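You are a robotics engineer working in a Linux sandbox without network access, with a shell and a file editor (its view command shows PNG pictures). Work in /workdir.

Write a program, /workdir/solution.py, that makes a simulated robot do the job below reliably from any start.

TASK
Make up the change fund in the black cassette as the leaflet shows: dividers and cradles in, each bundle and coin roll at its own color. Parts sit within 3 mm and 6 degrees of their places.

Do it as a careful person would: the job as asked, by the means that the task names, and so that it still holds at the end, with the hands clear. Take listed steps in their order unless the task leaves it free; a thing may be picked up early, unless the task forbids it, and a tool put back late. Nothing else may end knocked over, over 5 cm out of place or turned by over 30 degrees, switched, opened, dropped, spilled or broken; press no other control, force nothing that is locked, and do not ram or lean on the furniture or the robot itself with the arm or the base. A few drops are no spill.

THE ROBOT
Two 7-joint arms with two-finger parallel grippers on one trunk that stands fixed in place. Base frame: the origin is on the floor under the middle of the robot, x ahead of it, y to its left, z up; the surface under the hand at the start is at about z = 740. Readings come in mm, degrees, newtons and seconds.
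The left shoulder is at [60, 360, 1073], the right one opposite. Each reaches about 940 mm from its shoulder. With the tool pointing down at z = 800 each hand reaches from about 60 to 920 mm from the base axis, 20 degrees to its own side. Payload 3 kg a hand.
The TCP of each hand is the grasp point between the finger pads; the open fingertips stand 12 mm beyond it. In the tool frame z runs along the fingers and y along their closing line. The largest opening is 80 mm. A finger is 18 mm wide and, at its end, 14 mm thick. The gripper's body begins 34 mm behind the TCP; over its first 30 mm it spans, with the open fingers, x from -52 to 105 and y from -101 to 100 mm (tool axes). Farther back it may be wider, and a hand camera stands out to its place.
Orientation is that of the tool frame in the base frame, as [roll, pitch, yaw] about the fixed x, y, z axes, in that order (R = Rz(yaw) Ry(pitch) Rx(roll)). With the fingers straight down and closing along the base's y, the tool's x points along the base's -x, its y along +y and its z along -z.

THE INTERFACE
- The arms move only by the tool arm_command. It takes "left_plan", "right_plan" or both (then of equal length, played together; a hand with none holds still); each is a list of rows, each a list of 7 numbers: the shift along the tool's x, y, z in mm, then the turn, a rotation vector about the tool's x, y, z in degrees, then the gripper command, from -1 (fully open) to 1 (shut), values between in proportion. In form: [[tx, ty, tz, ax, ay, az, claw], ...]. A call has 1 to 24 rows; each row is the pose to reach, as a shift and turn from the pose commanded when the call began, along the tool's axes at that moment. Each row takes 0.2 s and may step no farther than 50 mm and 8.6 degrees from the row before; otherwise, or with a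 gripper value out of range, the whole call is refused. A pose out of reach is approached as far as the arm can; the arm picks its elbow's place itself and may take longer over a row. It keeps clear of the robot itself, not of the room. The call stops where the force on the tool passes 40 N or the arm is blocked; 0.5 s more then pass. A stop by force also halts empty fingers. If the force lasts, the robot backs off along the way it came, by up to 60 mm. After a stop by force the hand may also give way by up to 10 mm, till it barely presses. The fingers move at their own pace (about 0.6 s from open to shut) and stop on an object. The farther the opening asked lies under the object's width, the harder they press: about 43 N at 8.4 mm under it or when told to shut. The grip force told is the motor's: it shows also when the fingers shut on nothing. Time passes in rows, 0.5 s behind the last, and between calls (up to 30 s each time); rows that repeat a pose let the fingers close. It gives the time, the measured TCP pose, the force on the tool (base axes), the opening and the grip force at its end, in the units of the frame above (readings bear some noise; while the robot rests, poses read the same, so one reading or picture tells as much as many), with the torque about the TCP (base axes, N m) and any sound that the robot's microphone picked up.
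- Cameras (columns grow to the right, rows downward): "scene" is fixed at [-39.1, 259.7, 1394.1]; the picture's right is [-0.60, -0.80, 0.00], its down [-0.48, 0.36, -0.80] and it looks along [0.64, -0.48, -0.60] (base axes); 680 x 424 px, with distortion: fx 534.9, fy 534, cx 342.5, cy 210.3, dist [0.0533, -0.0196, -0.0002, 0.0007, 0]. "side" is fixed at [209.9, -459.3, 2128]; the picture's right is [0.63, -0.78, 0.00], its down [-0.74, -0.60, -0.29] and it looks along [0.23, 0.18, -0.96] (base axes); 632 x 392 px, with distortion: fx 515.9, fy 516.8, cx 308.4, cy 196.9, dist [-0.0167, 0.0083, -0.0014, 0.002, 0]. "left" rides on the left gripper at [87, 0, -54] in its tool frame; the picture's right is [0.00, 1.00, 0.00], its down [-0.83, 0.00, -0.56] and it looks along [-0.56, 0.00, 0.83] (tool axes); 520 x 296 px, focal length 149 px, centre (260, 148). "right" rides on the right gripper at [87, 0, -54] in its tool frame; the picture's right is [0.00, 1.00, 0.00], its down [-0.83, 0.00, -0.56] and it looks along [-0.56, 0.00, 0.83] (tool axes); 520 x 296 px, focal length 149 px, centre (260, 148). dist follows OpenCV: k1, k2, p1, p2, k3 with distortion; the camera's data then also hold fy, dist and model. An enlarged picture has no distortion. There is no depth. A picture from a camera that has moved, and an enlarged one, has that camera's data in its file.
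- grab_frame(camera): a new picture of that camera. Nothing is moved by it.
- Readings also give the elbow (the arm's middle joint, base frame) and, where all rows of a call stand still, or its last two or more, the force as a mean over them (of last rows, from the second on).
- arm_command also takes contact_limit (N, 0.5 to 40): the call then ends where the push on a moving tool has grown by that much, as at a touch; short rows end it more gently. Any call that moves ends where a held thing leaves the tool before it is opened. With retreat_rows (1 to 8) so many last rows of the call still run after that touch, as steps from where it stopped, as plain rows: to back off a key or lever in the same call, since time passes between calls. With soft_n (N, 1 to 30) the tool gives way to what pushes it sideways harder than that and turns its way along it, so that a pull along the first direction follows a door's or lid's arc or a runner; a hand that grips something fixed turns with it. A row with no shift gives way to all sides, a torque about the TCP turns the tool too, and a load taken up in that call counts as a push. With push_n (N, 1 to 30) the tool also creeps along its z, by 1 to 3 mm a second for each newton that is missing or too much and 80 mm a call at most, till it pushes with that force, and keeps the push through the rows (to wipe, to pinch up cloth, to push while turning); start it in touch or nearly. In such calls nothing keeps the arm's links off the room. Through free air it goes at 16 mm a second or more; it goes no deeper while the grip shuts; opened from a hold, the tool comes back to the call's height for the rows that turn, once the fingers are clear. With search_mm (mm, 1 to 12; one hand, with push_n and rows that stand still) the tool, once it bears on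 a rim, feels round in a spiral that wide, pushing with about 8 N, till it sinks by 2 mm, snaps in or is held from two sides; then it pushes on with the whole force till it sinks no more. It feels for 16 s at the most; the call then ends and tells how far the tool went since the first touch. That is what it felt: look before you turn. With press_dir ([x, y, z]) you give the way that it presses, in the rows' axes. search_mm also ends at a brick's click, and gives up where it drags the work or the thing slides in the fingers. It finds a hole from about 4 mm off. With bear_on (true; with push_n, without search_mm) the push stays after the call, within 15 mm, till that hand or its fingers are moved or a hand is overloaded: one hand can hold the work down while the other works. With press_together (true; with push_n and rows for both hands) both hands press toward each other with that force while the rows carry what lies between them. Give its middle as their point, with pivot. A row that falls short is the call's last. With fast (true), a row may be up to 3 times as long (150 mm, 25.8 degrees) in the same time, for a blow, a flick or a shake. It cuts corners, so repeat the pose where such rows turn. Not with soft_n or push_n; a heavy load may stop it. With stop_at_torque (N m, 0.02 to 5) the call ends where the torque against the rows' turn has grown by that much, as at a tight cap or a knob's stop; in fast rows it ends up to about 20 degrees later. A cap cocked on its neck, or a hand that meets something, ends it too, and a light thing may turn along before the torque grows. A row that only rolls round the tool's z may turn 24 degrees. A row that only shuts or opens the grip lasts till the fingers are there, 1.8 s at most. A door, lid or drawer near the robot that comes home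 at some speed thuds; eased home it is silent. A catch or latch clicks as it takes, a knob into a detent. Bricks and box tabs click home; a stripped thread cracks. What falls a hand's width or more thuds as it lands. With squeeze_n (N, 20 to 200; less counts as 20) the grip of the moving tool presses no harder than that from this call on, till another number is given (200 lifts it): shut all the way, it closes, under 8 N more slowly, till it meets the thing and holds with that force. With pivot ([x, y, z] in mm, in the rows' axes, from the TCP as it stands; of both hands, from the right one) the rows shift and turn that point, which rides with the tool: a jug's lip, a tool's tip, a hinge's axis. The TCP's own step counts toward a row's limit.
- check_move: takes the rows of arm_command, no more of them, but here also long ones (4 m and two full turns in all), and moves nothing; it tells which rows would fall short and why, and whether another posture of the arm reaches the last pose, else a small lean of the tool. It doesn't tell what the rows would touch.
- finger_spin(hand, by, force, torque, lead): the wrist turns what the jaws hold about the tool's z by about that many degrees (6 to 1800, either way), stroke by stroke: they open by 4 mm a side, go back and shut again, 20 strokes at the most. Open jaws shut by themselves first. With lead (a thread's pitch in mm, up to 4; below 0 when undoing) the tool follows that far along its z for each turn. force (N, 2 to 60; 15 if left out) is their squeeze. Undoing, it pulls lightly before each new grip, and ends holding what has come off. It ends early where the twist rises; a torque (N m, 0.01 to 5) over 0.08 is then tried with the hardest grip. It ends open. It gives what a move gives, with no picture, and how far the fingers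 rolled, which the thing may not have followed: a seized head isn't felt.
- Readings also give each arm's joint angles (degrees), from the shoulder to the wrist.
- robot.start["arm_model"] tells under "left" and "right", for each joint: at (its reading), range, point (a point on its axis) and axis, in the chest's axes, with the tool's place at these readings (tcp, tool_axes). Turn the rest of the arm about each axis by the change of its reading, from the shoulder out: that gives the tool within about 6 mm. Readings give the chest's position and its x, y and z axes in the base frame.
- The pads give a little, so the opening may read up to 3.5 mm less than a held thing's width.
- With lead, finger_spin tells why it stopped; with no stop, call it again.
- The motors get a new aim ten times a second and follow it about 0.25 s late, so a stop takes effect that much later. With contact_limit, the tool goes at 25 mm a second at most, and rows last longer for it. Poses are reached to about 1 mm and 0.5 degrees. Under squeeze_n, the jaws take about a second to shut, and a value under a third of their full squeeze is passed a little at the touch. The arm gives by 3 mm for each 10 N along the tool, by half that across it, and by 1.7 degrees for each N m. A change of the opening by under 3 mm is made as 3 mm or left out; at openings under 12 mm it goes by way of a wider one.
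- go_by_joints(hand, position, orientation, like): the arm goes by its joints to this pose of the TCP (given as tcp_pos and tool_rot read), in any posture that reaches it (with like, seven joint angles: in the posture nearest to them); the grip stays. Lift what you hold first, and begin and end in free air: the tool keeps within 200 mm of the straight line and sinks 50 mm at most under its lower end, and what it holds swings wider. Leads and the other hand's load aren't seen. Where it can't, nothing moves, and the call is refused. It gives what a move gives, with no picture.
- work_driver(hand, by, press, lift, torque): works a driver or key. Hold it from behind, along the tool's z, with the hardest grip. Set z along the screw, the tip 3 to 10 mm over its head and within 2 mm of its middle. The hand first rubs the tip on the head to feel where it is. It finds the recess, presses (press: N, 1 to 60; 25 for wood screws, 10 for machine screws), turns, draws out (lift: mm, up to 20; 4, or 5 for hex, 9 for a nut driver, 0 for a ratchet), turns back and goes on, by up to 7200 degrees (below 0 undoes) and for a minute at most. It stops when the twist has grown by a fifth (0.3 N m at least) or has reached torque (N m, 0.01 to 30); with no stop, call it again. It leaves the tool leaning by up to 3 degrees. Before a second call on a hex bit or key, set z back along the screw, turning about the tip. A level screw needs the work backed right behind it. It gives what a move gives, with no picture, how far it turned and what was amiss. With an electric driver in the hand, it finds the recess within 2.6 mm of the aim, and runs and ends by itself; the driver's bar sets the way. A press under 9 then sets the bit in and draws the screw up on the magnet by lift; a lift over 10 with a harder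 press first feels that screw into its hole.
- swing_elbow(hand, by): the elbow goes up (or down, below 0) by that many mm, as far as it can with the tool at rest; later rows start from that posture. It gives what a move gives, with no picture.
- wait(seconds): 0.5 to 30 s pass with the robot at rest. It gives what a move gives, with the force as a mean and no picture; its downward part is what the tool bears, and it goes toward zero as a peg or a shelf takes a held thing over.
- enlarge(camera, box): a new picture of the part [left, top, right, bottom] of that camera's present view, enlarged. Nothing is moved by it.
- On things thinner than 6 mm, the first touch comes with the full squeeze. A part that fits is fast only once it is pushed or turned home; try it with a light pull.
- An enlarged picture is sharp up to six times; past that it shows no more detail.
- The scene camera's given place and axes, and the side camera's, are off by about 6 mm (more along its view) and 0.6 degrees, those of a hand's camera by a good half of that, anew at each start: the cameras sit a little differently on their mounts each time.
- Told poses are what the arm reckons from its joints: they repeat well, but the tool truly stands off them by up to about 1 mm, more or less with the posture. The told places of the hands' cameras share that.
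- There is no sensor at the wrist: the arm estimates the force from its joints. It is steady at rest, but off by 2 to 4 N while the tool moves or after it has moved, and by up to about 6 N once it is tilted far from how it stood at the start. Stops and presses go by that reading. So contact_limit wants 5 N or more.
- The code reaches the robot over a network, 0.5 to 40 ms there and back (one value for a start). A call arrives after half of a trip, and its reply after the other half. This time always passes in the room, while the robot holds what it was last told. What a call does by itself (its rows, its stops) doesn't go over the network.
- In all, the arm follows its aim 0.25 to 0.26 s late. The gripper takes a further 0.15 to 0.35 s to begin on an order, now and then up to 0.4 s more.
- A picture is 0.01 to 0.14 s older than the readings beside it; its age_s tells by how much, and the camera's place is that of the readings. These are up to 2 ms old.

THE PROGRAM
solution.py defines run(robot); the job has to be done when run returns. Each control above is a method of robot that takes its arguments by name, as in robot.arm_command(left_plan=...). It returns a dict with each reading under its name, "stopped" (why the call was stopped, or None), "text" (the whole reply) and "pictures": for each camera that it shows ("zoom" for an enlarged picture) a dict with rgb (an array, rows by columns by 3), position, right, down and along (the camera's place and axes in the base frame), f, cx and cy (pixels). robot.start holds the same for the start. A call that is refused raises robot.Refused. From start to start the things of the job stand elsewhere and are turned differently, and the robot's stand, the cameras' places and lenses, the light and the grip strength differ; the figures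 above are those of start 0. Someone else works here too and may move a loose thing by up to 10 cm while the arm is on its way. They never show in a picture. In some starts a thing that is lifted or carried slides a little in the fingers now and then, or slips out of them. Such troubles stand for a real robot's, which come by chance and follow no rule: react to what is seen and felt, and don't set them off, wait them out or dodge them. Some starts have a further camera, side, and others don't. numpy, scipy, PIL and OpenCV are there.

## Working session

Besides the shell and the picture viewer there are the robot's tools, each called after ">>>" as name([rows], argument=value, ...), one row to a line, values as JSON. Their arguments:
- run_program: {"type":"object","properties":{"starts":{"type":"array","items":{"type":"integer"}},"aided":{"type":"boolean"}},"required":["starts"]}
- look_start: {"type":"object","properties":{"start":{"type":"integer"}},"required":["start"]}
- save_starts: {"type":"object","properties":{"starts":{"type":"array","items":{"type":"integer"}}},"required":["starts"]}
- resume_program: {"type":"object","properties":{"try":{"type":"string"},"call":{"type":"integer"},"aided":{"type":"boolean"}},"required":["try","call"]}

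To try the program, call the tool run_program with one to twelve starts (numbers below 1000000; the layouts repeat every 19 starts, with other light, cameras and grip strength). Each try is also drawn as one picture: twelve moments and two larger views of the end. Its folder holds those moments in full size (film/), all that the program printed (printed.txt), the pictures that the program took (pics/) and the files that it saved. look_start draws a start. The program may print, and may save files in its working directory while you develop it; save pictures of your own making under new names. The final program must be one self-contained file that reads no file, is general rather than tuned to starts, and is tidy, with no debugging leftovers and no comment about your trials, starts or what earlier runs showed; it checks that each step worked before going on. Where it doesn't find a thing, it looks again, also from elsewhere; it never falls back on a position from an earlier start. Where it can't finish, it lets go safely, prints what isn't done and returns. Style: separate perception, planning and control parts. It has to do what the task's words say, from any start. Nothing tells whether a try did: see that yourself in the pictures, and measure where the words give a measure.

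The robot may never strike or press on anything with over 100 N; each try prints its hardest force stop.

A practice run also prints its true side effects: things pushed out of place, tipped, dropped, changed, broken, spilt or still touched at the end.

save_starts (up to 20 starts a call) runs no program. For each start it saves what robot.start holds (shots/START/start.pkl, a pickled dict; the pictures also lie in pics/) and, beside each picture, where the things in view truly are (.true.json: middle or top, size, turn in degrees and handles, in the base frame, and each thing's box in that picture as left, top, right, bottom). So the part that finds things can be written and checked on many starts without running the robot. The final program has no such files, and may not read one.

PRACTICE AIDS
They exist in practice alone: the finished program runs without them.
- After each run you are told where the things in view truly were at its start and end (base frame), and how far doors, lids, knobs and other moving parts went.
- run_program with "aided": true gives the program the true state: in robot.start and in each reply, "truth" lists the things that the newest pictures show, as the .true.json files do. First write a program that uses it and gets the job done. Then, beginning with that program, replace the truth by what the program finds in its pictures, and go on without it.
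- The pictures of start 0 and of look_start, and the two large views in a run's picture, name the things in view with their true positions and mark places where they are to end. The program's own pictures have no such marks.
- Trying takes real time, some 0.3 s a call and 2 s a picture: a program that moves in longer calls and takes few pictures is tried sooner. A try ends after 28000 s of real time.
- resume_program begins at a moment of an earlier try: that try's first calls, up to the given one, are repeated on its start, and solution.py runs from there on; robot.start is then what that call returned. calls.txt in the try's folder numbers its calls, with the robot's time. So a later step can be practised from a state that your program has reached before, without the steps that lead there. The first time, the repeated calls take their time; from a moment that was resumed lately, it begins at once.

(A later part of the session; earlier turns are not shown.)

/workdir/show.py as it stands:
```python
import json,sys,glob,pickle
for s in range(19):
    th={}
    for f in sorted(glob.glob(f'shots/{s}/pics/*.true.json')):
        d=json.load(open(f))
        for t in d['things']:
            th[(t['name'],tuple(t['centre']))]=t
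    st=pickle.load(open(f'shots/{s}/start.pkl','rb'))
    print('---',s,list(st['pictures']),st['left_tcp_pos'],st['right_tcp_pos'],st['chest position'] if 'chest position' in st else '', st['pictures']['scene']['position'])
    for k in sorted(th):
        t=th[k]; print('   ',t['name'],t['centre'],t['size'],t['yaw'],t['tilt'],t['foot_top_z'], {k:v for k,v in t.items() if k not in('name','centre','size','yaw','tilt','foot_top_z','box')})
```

View /workdir/v/sc0.png

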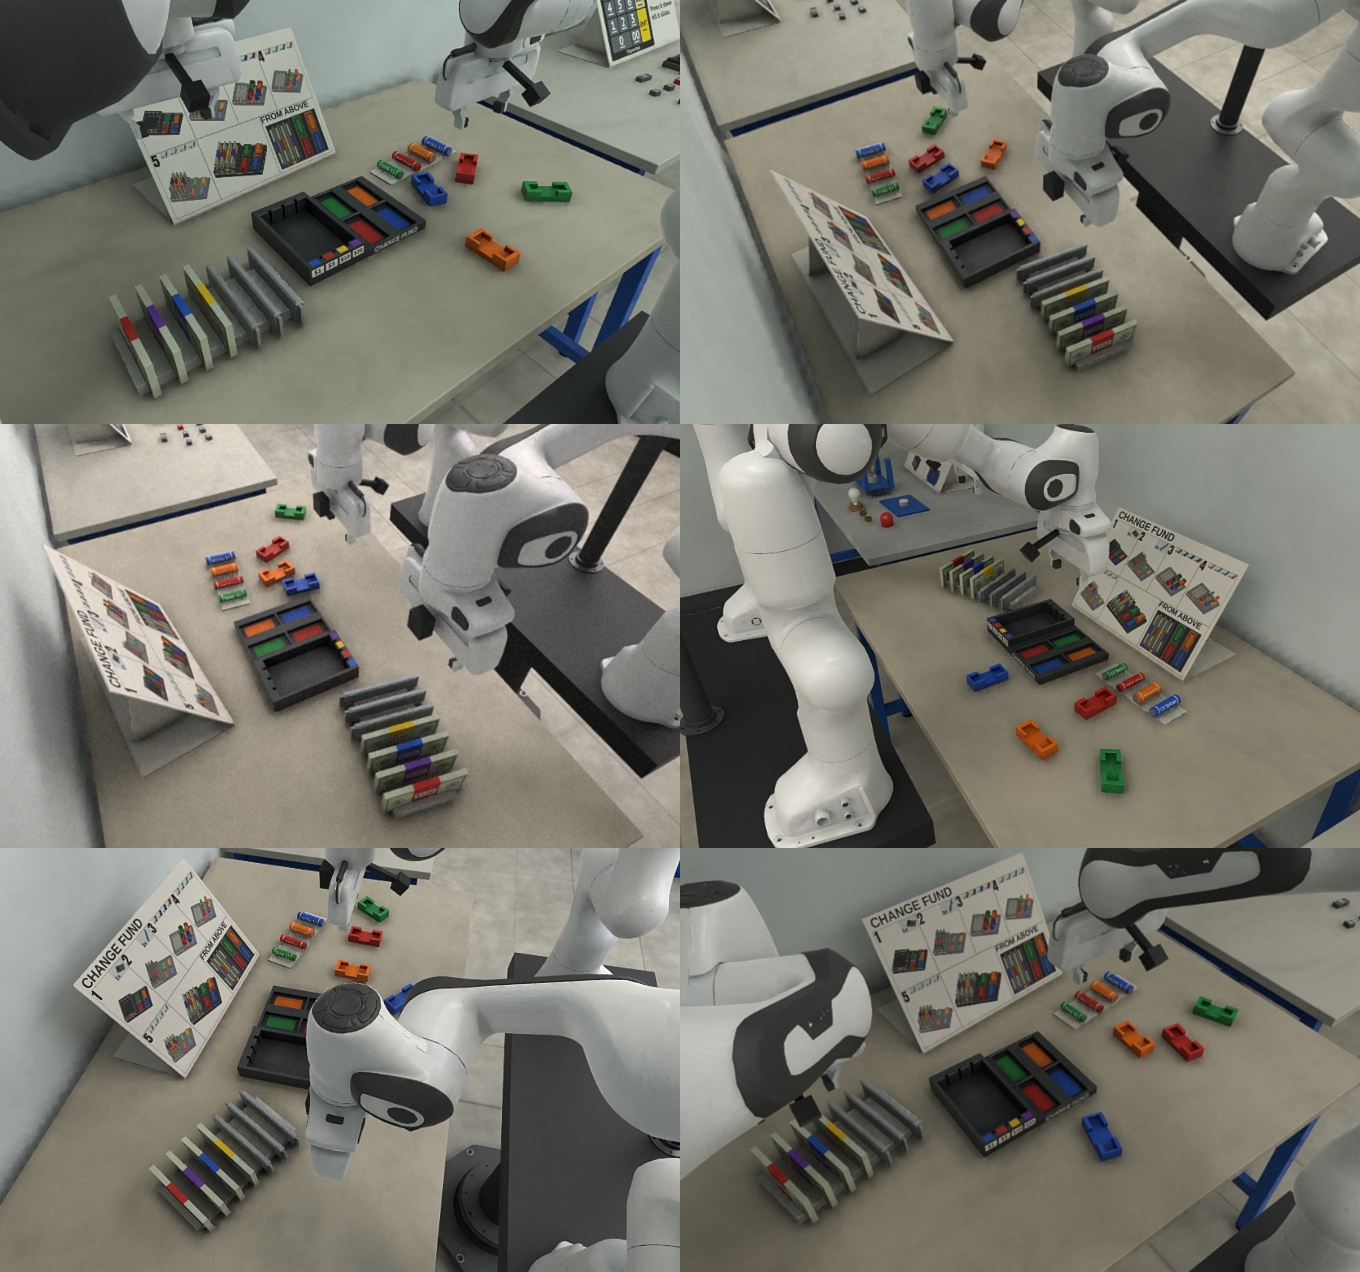

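View /workdir/v/sc1.png

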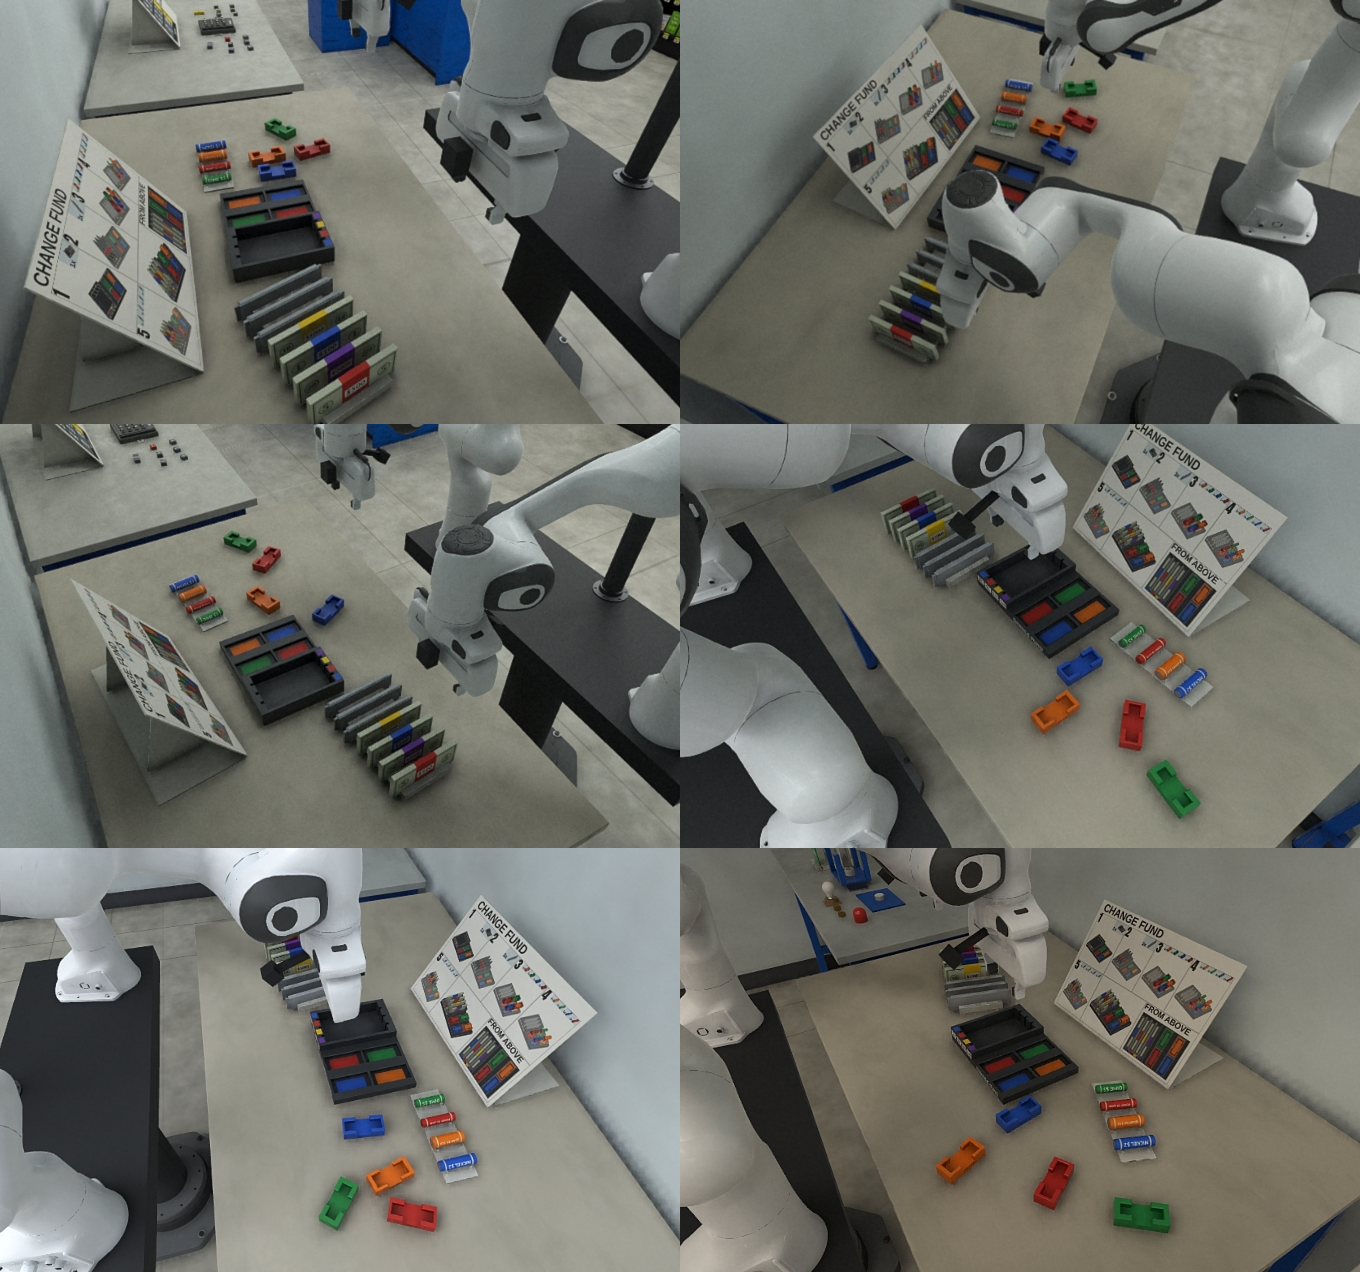

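View /workdir/v/sc2.png

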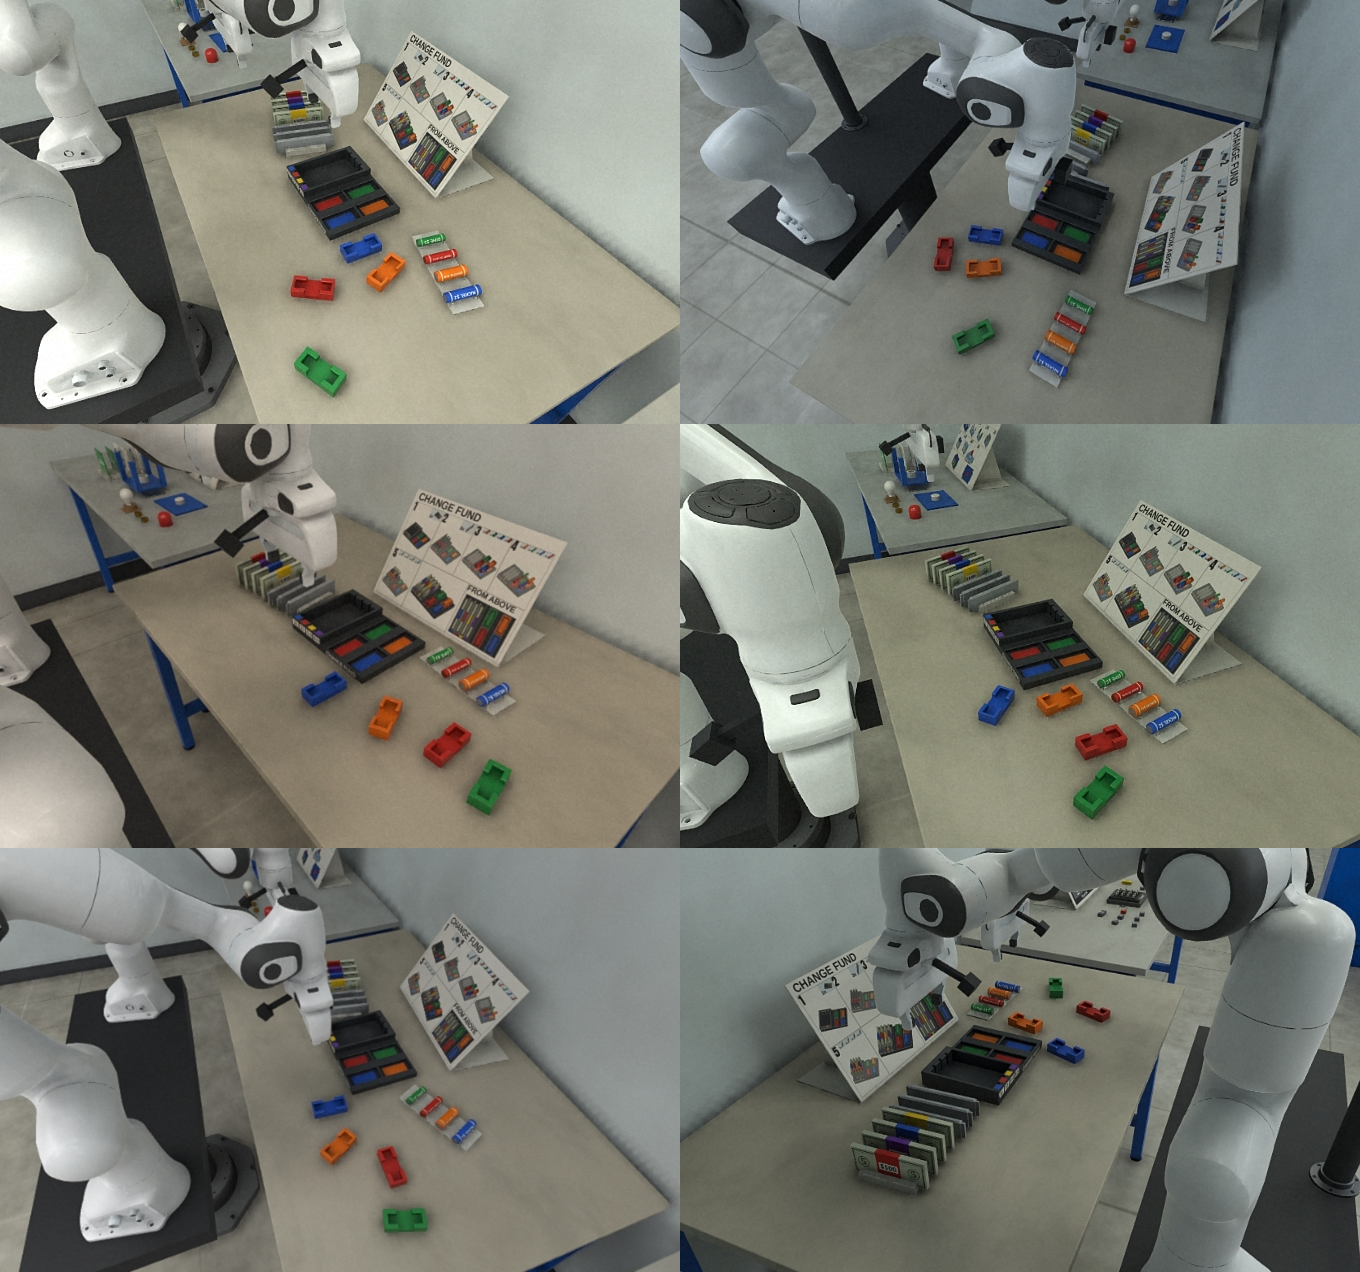

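```bash
cd /workdir; python3 show.py | grep -E "^---|cassette|rack|ten dollar|penny|cradle" | awk '{ if ($1=="---") print; else print $1,$2,$3,$4,$5,$6,$10,$11}' | cut -c1-150 | sed -n 58,200p
```

```text
bill rack [670.0, 175.0, 750.0] [120.0, 0 [740.0,
blue coin cradle [561.0, -335.0, 753.0] -98.0 0
green coin cradle [590.0, -582.0, 753.0] -61.0 0
orange coin cradle [620.0, -398.0, 753.0] -91.0 0
penny roll [743.0, -420.0, 755.0] [20.0, 90 [744.0,
red coin cradle [548.0, -463.0, 753.0] -99.0 0
ten dollar bundle [670.0, 175.0, 778.0] -3.0 0
--- 8 ['scene', 'right', 'left', 'side'] [548.5, 178.4, 1000.9] [475.8, -309.9, 1071.8] [-0.1, 0.1, 1073.0] [1017.1  671.6 1759.8]
bill rack [604.0, 111.0, 750.0] [120.0, 0 [740.0,
blue coin cradle [535.0, -294.0, 753.0] -62.0 0
green coin cradle [625.0, -683.0, 753.0] -148.0 0
orange coin cradle [668.0, -411.0, 753.0] -163.0 0
penny roll [818.0, -471.0, 755.0] [20.0, 90 [744.0,
red coin cradle [591.0, -565.0, 753.0] 126.0 0
ten dollar bundle [604.0, 111.0, 778.0] 4.0 0
--- 9 ['scene', 'right', 'left', 'side'] [569.2, 117.7, 1015.3] [484.4, -250.5, 1071.8] [0.0, -0.0, 1073.0] [ 120.3 -754.3 1636. ]
bill rack [518.0, 121.0, 750.0] [120.0, 0 [740.0,
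blue coin cradle [560.0, -372.0, 753.0] -92.0 0
green coin cradle [523.0, -663.0, 753.0] -7.0 0
orange coin cradle [453.0, -423.0, 753.0] 89.0 0
penny roll [704.0, -433.0, 755.0] [20.0, 90 [744.0,
red coin cradle [553.0, -532.0, 753.0] 130.0 0
ten dollar bundle [518.0, 121.0, 778.0] 3.0 0
--- 10 ['scene', 'right', 'left', 'side'] [556.5, 226.1, 1042.0] [577.5, -207.8, 1085.7] [-0.2, -0.0, 1073.0] [ 464.5 -721.8 1590.5]
bill rack [591.0, 241.0, 750.0] [120.0, 0 [740.0,
blue coin cradle [623.0, -292.0, 753.0] -98.0 0
green coin cradle [531.0, -441.0, 753.0] 138.0 0
orange coin cradle [645.0, -414.0, 753.0] -77.0 0
penny roll [789.0, -316.0, 755.0] [20.0, 90 [744.0,
red coin cradle [661.0, -496.0, 753.0] -116.0 0
ten dollar bundle [591.0, 241.0, 778.0] 9.0 0
--- 11 ['scene', 'right', 'left', 'side'] [572.9, 159.5, 1047.4] [535.7, -272.0, 1059.8] [0.0, 0.1, 1072.9] [ 203.  -886.2 1472.5]
bill rack [685.0, 209.0, 750.0] [120.0, 0 [740.0,
blue coin cradle [535.0, -314.0, 753.0] -83.0 0
green coin cradle [597.0, -620.0, 753.0] 50.0 0
orange coin cradle [382.0, -360.0, 753.0] 109.0 0
penny roll [731.0, -401.0, 755.0] [20.0, 90 [744.0,
red coin cradle [506.0, -492.0, 753.0] -58.0 0
ten dollar bundle [685.0, 209.0, 778.0] -16.0 0
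--- 12 ['scene', 'right', 'left', 'side'] [477.6, 84.0, 1055.3] [541.6, -279.7, 1084.8] [0.3, -0.1, 1072.9] [ 261.7 -901.  1488.6]
blue coin cradle [576.0, -377.0, 753.0] -93.0 0
change fund cassette [625.0, -180.0, 761.0] -90.0 0
green coin cradle [368.0, -596.0, 753.0] -153.0 0
orange coin cradle [592.0, -463.0, 753.0] -69.0 0
penny roll [724.0, -484.0, 755.0] [20.0, 90 [744.0,
red coin cradle [431.0, -426.0, 753.0] 56.0 0
ten dollar bundle [650.0, 159.0, 778.0] -15.0 0
--- 13 ['scene', 'right', 'left', 'side'] [575.4, 320.2, 1022.7] [660.2, -229.9, 1057.5] [-0.0, -0.1, 1073.3] [ 844.9 -670.1 1607. ]
bill rack [610.0, 235.0, 750.0] [120.0, 0 [740.0,
blue coin cradle [497.0, -220.0, 753.0] 107.0 0
green coin cradle [610.0, -476.0, 753.0] 143.0 0
orange coin cradle [543.0, -311.0, 753.0] -59.0 0
penny roll [799.0, -350.0, 755.0] [20.0, 90 [744.0,
red coin cradle [426.0, -321.0, 753.0] -154.0 0
ten dollar bundle [610.0, 235.0, 778.0] -11.0 0
--- 14 ['scene', 'right', 'left', 'side'] [550.3, 297.1, 1090.0] [466.7, -212.2, 1091.8] [-0.0, 0.0, 1072.9] [ 128.2 -762.3 1431.7]
bill rack [713.0, 226.0, 750.0] [120.0, 0 [740.0,
blue coin cradle [546.0, -183.0, 753.0] -91.0 0
green coin cradle [621.0, -550.0, 753.0] 104.0 0
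orange coin cradle [592.0, -326.0, 753.0] -62.0 0
penny roll [815.0, -318.0, 755.0] [20.0, 90 [744.0,
red coin cradle [634.0, -447.0, 753.0] 94.0 0
ten dollar bundle [713.0, 226.0, 778.0] 7.0 0
--- 15 ['scene', 'right', 'left', 'side'] [632.8, 205.6, 1067.9] [319.5, -690.6, 1048.5] [-0.1, 0.0, 1073.1] [  370.4 -1067.9  1448.1]
bill rack [709.0, 117.0, 750.0] [120.0, 0 [740.0,
blue coin cradle [601.0, -395.0, 753.0] 132.0 0
green coin cradle [689.0, -662.0, 753.0] -66.0 0
orange coin cradle [729.0, -432.0, 753.0] -84.0 0
penny roll [874.0, -469.0, 755.0] [20.0, 90 [744.0,
red coin cradle [750.0, -567.0, 753.0] -90.0 0
ten dollar bundle [709.0, 117.0, 778.0] 18.0 0
--- 16 ['scene', 'right', 'left', 'side'] [519.8, 183.4, 1048.5] [480.3, -227.9, 1008.9] [0.2, -0.1, 1073.0] [ 344.  -834.4 1569.9]
blue coin cradle [500.0, -288.0, 753.0] -95.0 0
change fund cassette [675.0, -130.0, 761.0] -90.0 0
green coin cradle [560.0, -619.0, 753.0] -108.0 0
orange coin cradle [485.0, -407.0, 753.0] 117.0 0
penny roll [757.0, -380.0, 755.0] [20.0, 90 [744.0,
red coin cradle [585.0, -500.0, 753.0] 178.0 0
ten dollar bundle [685.0, 170.0, 778.0] -11.0 0
--- 17 ['scene', 'right', 'left', 'side'] [575.6, 239.9, 1076.6] [628.0, -216.8, 999.3] [-0.2, -0.0, 1072.8] [  93.3  952.5 1554.4]
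blue coin cradle [456.0, -205.0, 753.0] 73.0 0
change fund cassette [625.0, -80.0, 761.0] -90.0 0
green coin cradle [601.0, -526.0, 753.0] -157.0 0
orange coin cradle [605.0, -293.0, 753.0] -102.0 0
penny roll [745.0, -365.0, 755.0] [20.0, 90 [744.0,
red coin cradle [452.0, -431.0, 753.0] 72.0 0
ten dollar bundle [627.0, 227.0, 778.0] 4.0 0
--- 18 ['scene', 'right', 'left', 'side'] [664.1, 186.1, 1071.0] [576.3, -336.6, 1016.6] [-0.2, -0.1, 1073.0] [ 229.9  563.1 1394.5]
bill rack [606.0, 167.0, 750.0] [120.0, 0 [740.0,
blue coin cradle [658.0, -321.0, 753.0] -90.0 0
green coin cradle [526.0, -640.0, 753.0] 25.0 0
orange coin cradle [623.0, -414.0, 753.0] 55.0 0
penny roll [763.0, -394.0, 755.0] [20.0, 90 [744.0,
red coin cradle [513.0, -371.0, 753.0] -144.0 0
ten dollar bundle [606.0, 167.0, 778.0] -3.0 0
```

```bash
cd /workdir; cat > lib0.py <<'E'
import numpy as np, cv2, pickle
from scipy.spatial.transform import Rotation as Rot
def Rm(rpy): return Rot.from_euler('xyz',rpy,degrees=True).as_matrix()
def down(yaw=0,tilt=0):
    return Rot.from_euler('z',yaw,degrees=True).as_matrix()@Rot.from_euler('y',tilt,degrees=True).as_matrix()@np.diag([-1.,1,-1])
class Arm:
    def __init__(s,robot,h):
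        s.r=robot;s.h=h;s.p=np.array(robot.start[h+'_tcp_pos']);s.R=Rm(robot.start[h+'_tool_rot']);s.g=-1
    def go(s,p,R=None,g=None,step=40,**kw):
        p=np.array(p,float);R=s.R if R is None else R
        g=s.g if g is None else g
        rv=Rot.from_matrix(s.R.T@R).as_rotvec(degrees=True)
        n=int(max(1,np.ceil(np.linalg.norm(p-s.p)/step),np.ceil(np.linalg.norm(rv)/8)))
        d=s.R.T@(p-s.p)
        rows=[list(d*(i+1)/n)+list(rv*(i+1)/n)+[g] for i in range(n)]
        o=s.r.arm_command(**{s.h+'_plan':rows},**kw)
        s.p=p;s.R=R;s.g=g
        print(o['t'],o['stopped'],o[s.h+'_tcp_pos'],o[s.h+'_tool_rot'],list(o['pictures']))
        return o
E
cat > solution.py <<E
$(cat lib0.py)
def run(robot):
    r=Arm(robot,'right'); l=Arm(robot,'left')
    o=robot.enlarge(camera='scene',box=[390,60,600,260]); print(o['text']); print({k:v for k,v in o['pictures']['zoom'].items() if k!='rgb'}, o['pictures']['zoom']['rgb'].shape)
    o=l.go([500,350,1060]); print(o['text'])
    o=r.go([700,-130,1000],down(0,-15))
    o=robot.enlarge(camera='right',box=[160,90,360,204]); print({k:v for k,v in o['pictures']['zoom'].items() if k!='rgb'}, o['pictures']['zoom']['rgb'].shape)
    o=robot.enlarge(camera='right',box=[130,110,390,296]); print({k:v for k,v in o['pictures']['zoom'].items() if k!='rgb'}, o['pictures']['zoom']['rgb'].shape)
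    o=r.go([700,-130,950],down(0,0))
    o=robot.enlarge(camera='right',box=[160,0,360,150]); print({k:v for k,v in o['pictures']['zoom'].items() if k!='rgb'}, o['pictures']['zoom']['rgb'].shape)
    o=robot.grab_frame(camera='right'); print(o['text'])
E
```

```text
(no output)
```

>>> run_program(starts=[3], aided=true)

```text
start 3: the program ran to its end; ended at 4 s after 8 calls; force stops 0; side effects: none; picture: runs/002_start3/film.png
truly, at the start (base frame, mm): bill divider middle [683.0, 107.0, 767.0], turned 26.0 degrees; bill divider middle [666.0, 141.0, 767.0], turned 26.0 degrees; bill divider middle [649.0, 175.0, 767.0], turned 26.0 degrees; one dollar bundle middle [615.0, 243.0, 778.0], turned 26.0 degrees; five dollar bundle middle [582.0, 311.0, 778.0], turned 26.0 degrees; ten dollar bundle middle [632.0, 209.0, 778.0], turned 26.0 degrees; twenty dollar bundle middle [599.0, 277.0, 778.0], turned 26.0 degrees; red coin cradle middle [592.0, -392.0, 753.0], turned -83.0 degrees; penny roll middle [705.0, -374.0, 755.0], turned -83.0 degrees; blue coin cradle middle [427.0, -190.0, 753.0], turned 91.0 degrees; nickel roll middle [717.0, -477.0, 756.0], turned -83.0 degrees; green coin cradle middle [502.0, -567.0, 753.0], turned -34.0 degrees; dime roll middle [699.0, -323.0, 754.0], turned -83.0 degrees; orange coin cradle middle [421.0, -423.0, 753.0], turned 6.0 degrees; quarter roll middle [711.0, -425.0, 757.0], turned -83.0 degrees; change fund cassette middle [625.0, -130.0, 761.0], turned -90.0 degrees
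truly, at the end (base frame, mm): bill divider middle [683.0, 107.0, 767.0], turned 26.0 degrees; bill divider middle [666.0, 141.0, 767.0], turned 26.0 degrees; bill divider middle [649.0, 175.0, 767.0], turned 26.0 degrees; one dollar bundle middle [615.0, 243.0, 778.0], turned 26.0 degrees; five dollar bundle middle [582.0, 311.0, 778.0], turned 26.0 degrees; ten dollar bundle middle [632.0, 209.0, 778.0], turned 26.0 degrees; twenty dollar bundle middle [599.0, 277.0, 778.0], turned 26.0 degrees; red coin cradle middle [592.0, -392.0, 753.0], turned -83.0 degrees; penny roll middle [705.0, -374.0, 755.0], turned -83.0 degrees; blue coin cradle middle [427.0, -190.0, 753.0], turned 91.0 degrees; nickel roll middle [717.0, -477.0, 756.0], turned -83.0 degrees; green coin cradle middle [502.0, -567.0, 753.0], turned -34.0 degrees; dime roll middle [699.0, -323.0, 754.0], turned -83.0 degrees; orange coin cradle middle [421.0, -423.0, 753.0], turned 6.0 degrees; quarter roll middle [711.0, -425.0, 757.0], turned -83.0 degrees; change fund cassette middle [625.0, -130.0, 761.0], turned -90.0 degrees
2.12 times; it has an f, cx and cy of its own
{'position': array([  -21.1, -1137. ,  1583. ]), 'right': array([ 0.8626, -0.5058,  0.    ]), 'down': array([-0.2823, -0.4814, -0.8298]), 'along': array([ 0.4197,  0.7158, -0.5581]), 'f': 1199.9, 'cx': 19.7, 'cy': 317.8, 'age_s': 0.082} (423, 680, 3)
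1.7 None [500.2, 350.0, 1060.3] [-180.0, 0.0, 180.0] []
t: 1.7
left_tcp_pos: [500.2, 350.0, 1060.3]
left_tool_rot: [-180.0, 0.0, 180.0]
left_wrist_force: [0.9, -0.9, -0.1]
left_wrist_torque: [0.13, -0.12, -0.07]
left_opening: 80.0
left_gripper_force: 0.1
left_joint angles: [6.1, -17.7, -4.5, 139.4, -1.6, 58.3, 2.6]
left_elbow: [42.9, 368.0, 1399.0]
right_tcp_pos: [572.7, -293.7, 1043.3]
right_tool_rot: [-180.0, 0.0, -179.9]
right_wrist_force: [0.3, -0.4, -0.1]
right_wrist_torque: [0.08, 0.09, 0.03]
right_opening: 80.0
right_gripper_force: 0.0
right_joint angles: [5.2, -3.4, 2.1, 126.9, 0.2, 56.5, 7.1]
right_elbow: [123.0, -350.9, 1392.8]
left joints allow a turn about the tool's z of: [250.0, -120.0]
chest position: [-0.3, 0.2, 1072.9]
chest axes: [[1.0, 0.0001, 0.0001], [-0.0001, 1.0, -0.0001], [-0.0001, 0.0001, 1.0]]
3.4 None [700.0, -129.8, 1000.7] [179.9, 14.8, 180.0] []
{'position': array([ 602.6, -130.2, 1030.2]), 'right': array([0.e+00, 1.e+00, 1.e-04]), 'down': array([ 6.566e-01, -1.000e-04,  7.543e-01]), 'along': array([ 0.7543,  0.    , -0.6566]), 'f': 386.9, 'cx': 260.0, 'cy': 150.6, 'age_s': 0.1} (296, 520, 3)
{'position': array([ 602.6, -130.1, 1030.2]), 'right': array([0.e+00, 1.e+00, 2.e-04]), 'down': array([ 6.564e-01, -2.000e-04,  7.545e-01]), 'along': array([ 7.545e-01,  1.000e-04, -6.564e-01]), 'f': 237.2, 'cx': 260.0, 'cy': 60.5, 'age_s': 0.076} (296, 520, 3)
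4.3 None [700.1, -130.7, 950.7] [179.8, -0.2, 180.0] []
{'position': array([ 613.7, -130.9, 1004.4]), 'right': array([1.0e-04, 1.0e+00, 2.7e-03]), 'down': array([ 0.8287, -0.0016,  0.5596]), 'along': array([ 0.5596,  0.0022, -0.8287]), 'f': 294.1, 'cx': 260.0, 'cy': 292.1, 'age_s': 0.096} (296, 520, 3)
taken
```

```bash
cd /workdir; ls -R runs/002_start3; cat runs/002_start3/calls.txt; cd runs/002_start3/pics; python3 -c "
import cv2,glob,numpy as np
fs=sorted(glob.glob('*zoom*.png'));print(fs)
ims=[cv2.resize(cv2.imread(f),(780,444),interpolation=cv2.INTER_CUBIC) for f in fs]
cv2.imwrite('/workdir/v/a.png',np.vstack([np.hstack(ims[:2]),np.hstack(ims[2:4])]))"
```

```text
runs/002_start3:
calls.txt
film
film.png
pics
printed.txt
solution.py

runs/002_start3/film:
00_0s.png
01_0s.png
02_0s.png
03_0s.png
04_0s.png
05_0s.png
06_4s.png
07_4s.png
08_4s.png
09_4s.png
10_4s.png
11_4s.png

runs/002_start3/pics:
000_left.json
000_left.png
000_right.json
000_right.png
000_scene.json
000_scene.png
000_side.json
000_side.png
001_zoom.json
001_zoom.png
004_zoom.json
004_zoom.png
005_zoom.json
005_zoom.png
007_zoom.json
007_zoom.png
008_right.json
008_right.png
1 0.1 s enlarge
2 1.7 s arm_command
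3 3.4 s arm_command
4 3.4 s enlarge
5 3.4 s enlarge
6 4.3 s arm_command
7 4.3 s enlarge
8 4.4 s grab_frame
['001_zoom.png', '004_zoom.png', '005_zoom.png', '007_zoom.png']
```

View /workdir/v/a.png

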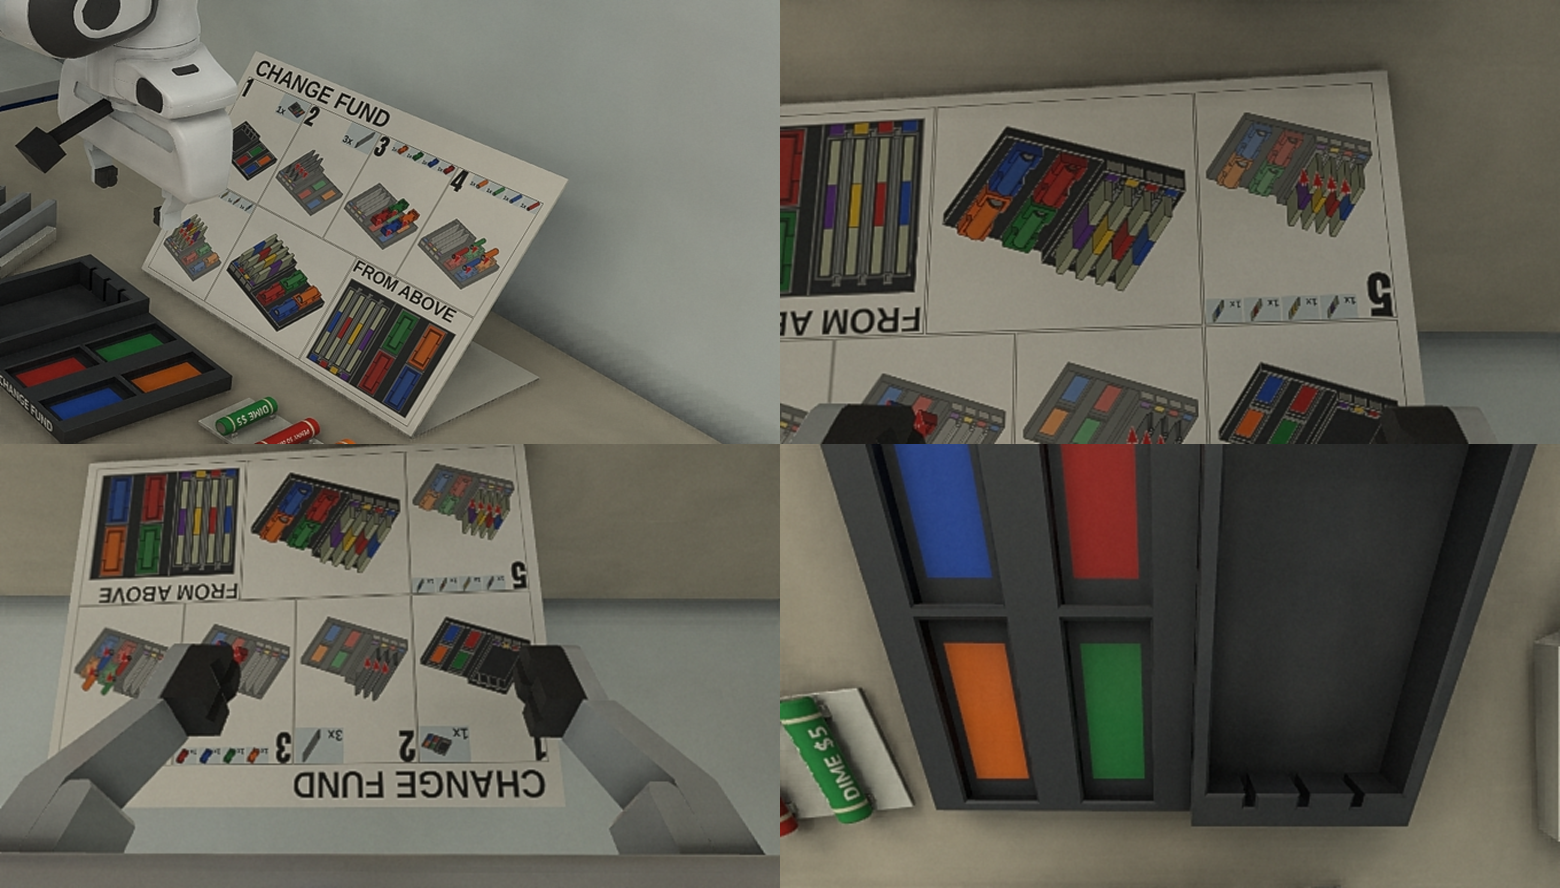

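```bash
cd /workdir; cat >> lib0.py <<'E'
def proj(c,P):
    d=np.array(P,float)-c['position']; z=d@c['along']
    return np.array([c['cx']+c['f']*(d@c['right'])/z, c['cy']+c['f']*(d@c['down'])/z])
def zoom_at(robot,cam,c,P,k):
    u,v=proj(c,P); w,h=520/k,296/k
    u=np.clip(u,w/2,520-w/2); v=np.clip(v,h/2,296-h/2)
    return robot.enlarge(camera=cam,box=[float(u-w/2),float(v-h/2),float(u+w/2),float(v+h/2)])['pictures']['zoom']
def campose(C,yaw,tilt):
    R=down(yaw,tilt); return np.array(C)-R@np.array([87,0,-54.]),R
E
cat > solution.py <<E
$(cat lib0.py)
def run(robot):
    r=Arm(robot,'right'); l=Arm(robot,'left')
    o=l.go([500,350,1060])
    o=r.go([700,-130,1000],down(0,-15))
    for box in ([160,110,247,160],[215,110,302,160],[280,110,367,160],[150,205,270,275],[250,205,370,275]):
        robot.enlarge(camera='right',box=box)
    o=r.go([620,-130,900],down(0,0))
    c=robot.grab_frame(camera='right')['pictures']['right']
    zoom_at(robot,'right',c,[715,-60,770],5)
    o=r.go([500,-130,900],down(0,0))
    c=robot.grab_frame(camera='right')['pictures']['right']
    zoom_at(robot,'right',c,[535,-60,770],3)
    zoom_at(robot,'right',c,[575,-200,760],3)
    o=r.go([440,-380,860],down(0,0))
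    c=robot.grab_frame(camera='right')['pictures']['right']
    zoom_at(robot,'right',c,[421,-423,753],2.5)
    zoom_at(robot,'right',c,[592,-392,753],5)
    o=r.go([720,-400,880],down(0,0))
    c=robot.grab_frame(camera='right')['pictures']['right']
    zoom_at(robot,'right',c,[708,-400,753],2)
    o=r.go([500,-400,1000],down(0,0))
    o=l.go([560,150,920],down(26,0))
    c=robot.grab_frame(camera='left')['pictures']['left']
    zoom_at(robot,'left',c,[600,110,770],3)
    zoom_at(robot,'left',c,[666,141,770],2.5)
    o=l.go([500,90,860],down(26,-20))
    c=robot.grab_frame(camera='left')['pictures']['left']
    zoom_at(robot,'left',c,[587,102,770],4)
    zoom_at(robot,'left',c,[540,210,770],3)
E
```

```text
(no output)
```

>>> run_program(starts=[3])

```text
start 3: the program ran to its end; ended at 15 s after 30 calls; force stops 0; side effects: none; picture: runs/003_start3/film.png
truly, at the start (base frame, mm): bill divider middle [683.0, 107.0, 767.0], turned 26.0 degrees; bill divider middle [666.0, 141.0, 767.0], turned 26.0 degrees; bill divider middle [649.0, 175.0, 767.0], turned 26.0 degrees; one dollar bundle middle [615.0, 243.0, 778.0], turned 26.0 degrees; five dollar bundle middle [582.0, 311.0, 778.0], turned 26.0 degrees; ten dollar bundle middle [632.0, 209.0, 778.0], turned 26.0 degrees; twenty dollar bundle middle [599.0, 277.0, 778.0], turned 26.0 degrees; red coin cradle middle [592.0, -392.0, 753.0], turned -83.0 degrees; penny roll middle [705.0, -374.0, 755.0], turned -83.0 degrees; blue coin cradle middle [427.0, -190.0, 753.0], turned 91.0 degrees; nickel roll middle [717.0, -477.0, 756.0], turned -83.0 degrees; green coin cradle middle [502.0, -567.0, 753.0], turned -34.0 degrees; dime roll middle [699.0, -323.0, 754.0], turned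 -83.0 degrees; orange coin cradle middle [421.0, -423.0, 753.0], turned 6.0 degrees; quarter roll middle [711.0, -425.0, 757.0], turned -83.0 degrees; change fund cassette middle [625.0, -130.0, 761.0], turned -90.0 degrees
truly, at the end (base frame, mm): bill divider middle [683.0, 107.0, 767.0], turned 26.0 degrees; bill divider middle [666.0, 141.0, 767.0], turned 26.0 degrees; bill divider middle [649.0, 175.0, 767.0], turned 26.0 degrees; one dollar bundle middle [615.0, 243.0, 778.0], turned 26.0 degrees; five dollar bundle middle [582.0, 311.0, 778.0], turned 26.0 degrees; ten dollar bundle middle [632.0, 209.0, 778.0], turned 26.0 degrees; twenty dollar bundle middle [599.0, 277.0, 778.0], turned 26.0 degrees; red coin cradle middle [592.0, -392.0, 753.0], turned -83.0 degrees; penny roll middle [705.0, -374.0, 755.0], turned -83.0 degrees; blue coin cradle middle [427.0, -190.0, 753.0], turned 91.0 degrees; nickel roll middle [717.0, -477.0, 756.0], turned -83.0 degrees; green coin cradle middle [502.0, -567.0, 753.0], turned -34.0 degrees; dime roll middle [699.0, -323.0, 754.0], turned -83.0 degrees; orange coin cradle middle [421.0, -423.0, 753.0], turned 6.0 degrees; quarter roll middle [711.0, -425.0, 757.0], turned -83.0 degrees; bill rack middle [632.0, 209.0, 750.0], turned 26.0 degrees
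1.5 None [500.2, 350.5, 1059.6] [-179.9, 0.0, 179.9] []
3.2 None [700.3, -129.7, 1000.5] [-179.8, 14.8, 179.9] []
4.6 None [619.0, -130.3, 900.4] [-179.8, 0.2, 179.9] []
5.7 None [499.5, -130.3, 899.9] [-179.8, 0.3, 179.9] []
7.7 None [439.4, -380.4, 859.7] [179.8, 0.2, -179.8] []
9.8 None [720.2, -400.3, 880.1] [-180.0, 0.0, -179.9] []
11.7 None [500.4, -400.1, 999.5] [-180.0, 0.4, -179.9] []
13.6 None [559.7, 149.8, 919.9] [179.8, 0.1, -153.9] []
14.8 None [499.5, 90.2, 859.8] [-179.9, 20.2, -153.9] []
```

```bash
cd /workdir; cat > mont.py <<'E'
import cv2,sys,numpy as np
def mont(fs,out,cols=2,w=700,rot=False,gain=1.0):
    ims=[]
    for f in fs:
        im=cv2.imread(f) if isinstance(f,str) else f
        if rot: im=im[::-1,::-1]
        h=int(w*296/520)
        s=min(w/im.shape[1],h/im.shape[0])
        im=cv2.resize(im,None,fx=s,fy=s,interpolation=cv2.INTER_CUBIC)
        if gain!=1: im=(255*(im/255.)**(1/gain)).astype(np.uint8)
        c=np.zeros((h,w,3),np.uint8); c[:min(h,im.shape[0]),:min(w,im.shape[1])]=im[:h,:w]
        if isinstance(f,str): cv2.putText(c,f.split('/')[-1],(3,12),0,.4,(255,255,0),1)
        ims.append(c)
    while len(ims)%cols: ims.append(ims[0]*0)
    cv2.imwrite(out,np.vstack([np.hstack(ims[i:i+cols]) for i in range(0,len(ims),cols)]))
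if __name__=='__main__':
    mont(sys.argv[5:],sys.argv[1],int(sys.argv[2]),int(sys.argv[3]),False,float(sys.argv[4]))
E
python3 -c "
from mont import *;import glob
fs=sorted(glob.glob('runs/003_start3/pics/*zoom.png'));print(fs)
mont(fs[:5],'v/a.png',2,620,True)
mont(fs[5:11],'v/b.png',2,700,True,1.5)
mont(fs[11:],'v/c.png',2,700,True,1.3)"
```

```text
['runs/003_start3/pics/003_zoom.png', 'runs/003_start3/pics/004_zoom.png', 'runs/003_start3/pics/005_zoom.png', 'runs/003_start3/pics/006_zoom.png', 'runs/003_start3/pics/007_zoom.png', 'runs/003_start3/pics/010_zoom.png', 'runs/003_start3/pics/014_zoom.png', 'runs/003_start3/pics/015_zoom.png', 'runs/003_start3/pics/018_zoom.png', 'runs/003_start3/pics/019_zoom.png', 'runs/003_start3/pics/022_zoom.png', 'runs/003_start3/pics/027_zoom.png', 'runs/003_start3/pics/028_zoom.png', 'runs/003_start3/pics/031_zoom.png', 'runs/003_start3/pics/032_zoom.png']
```

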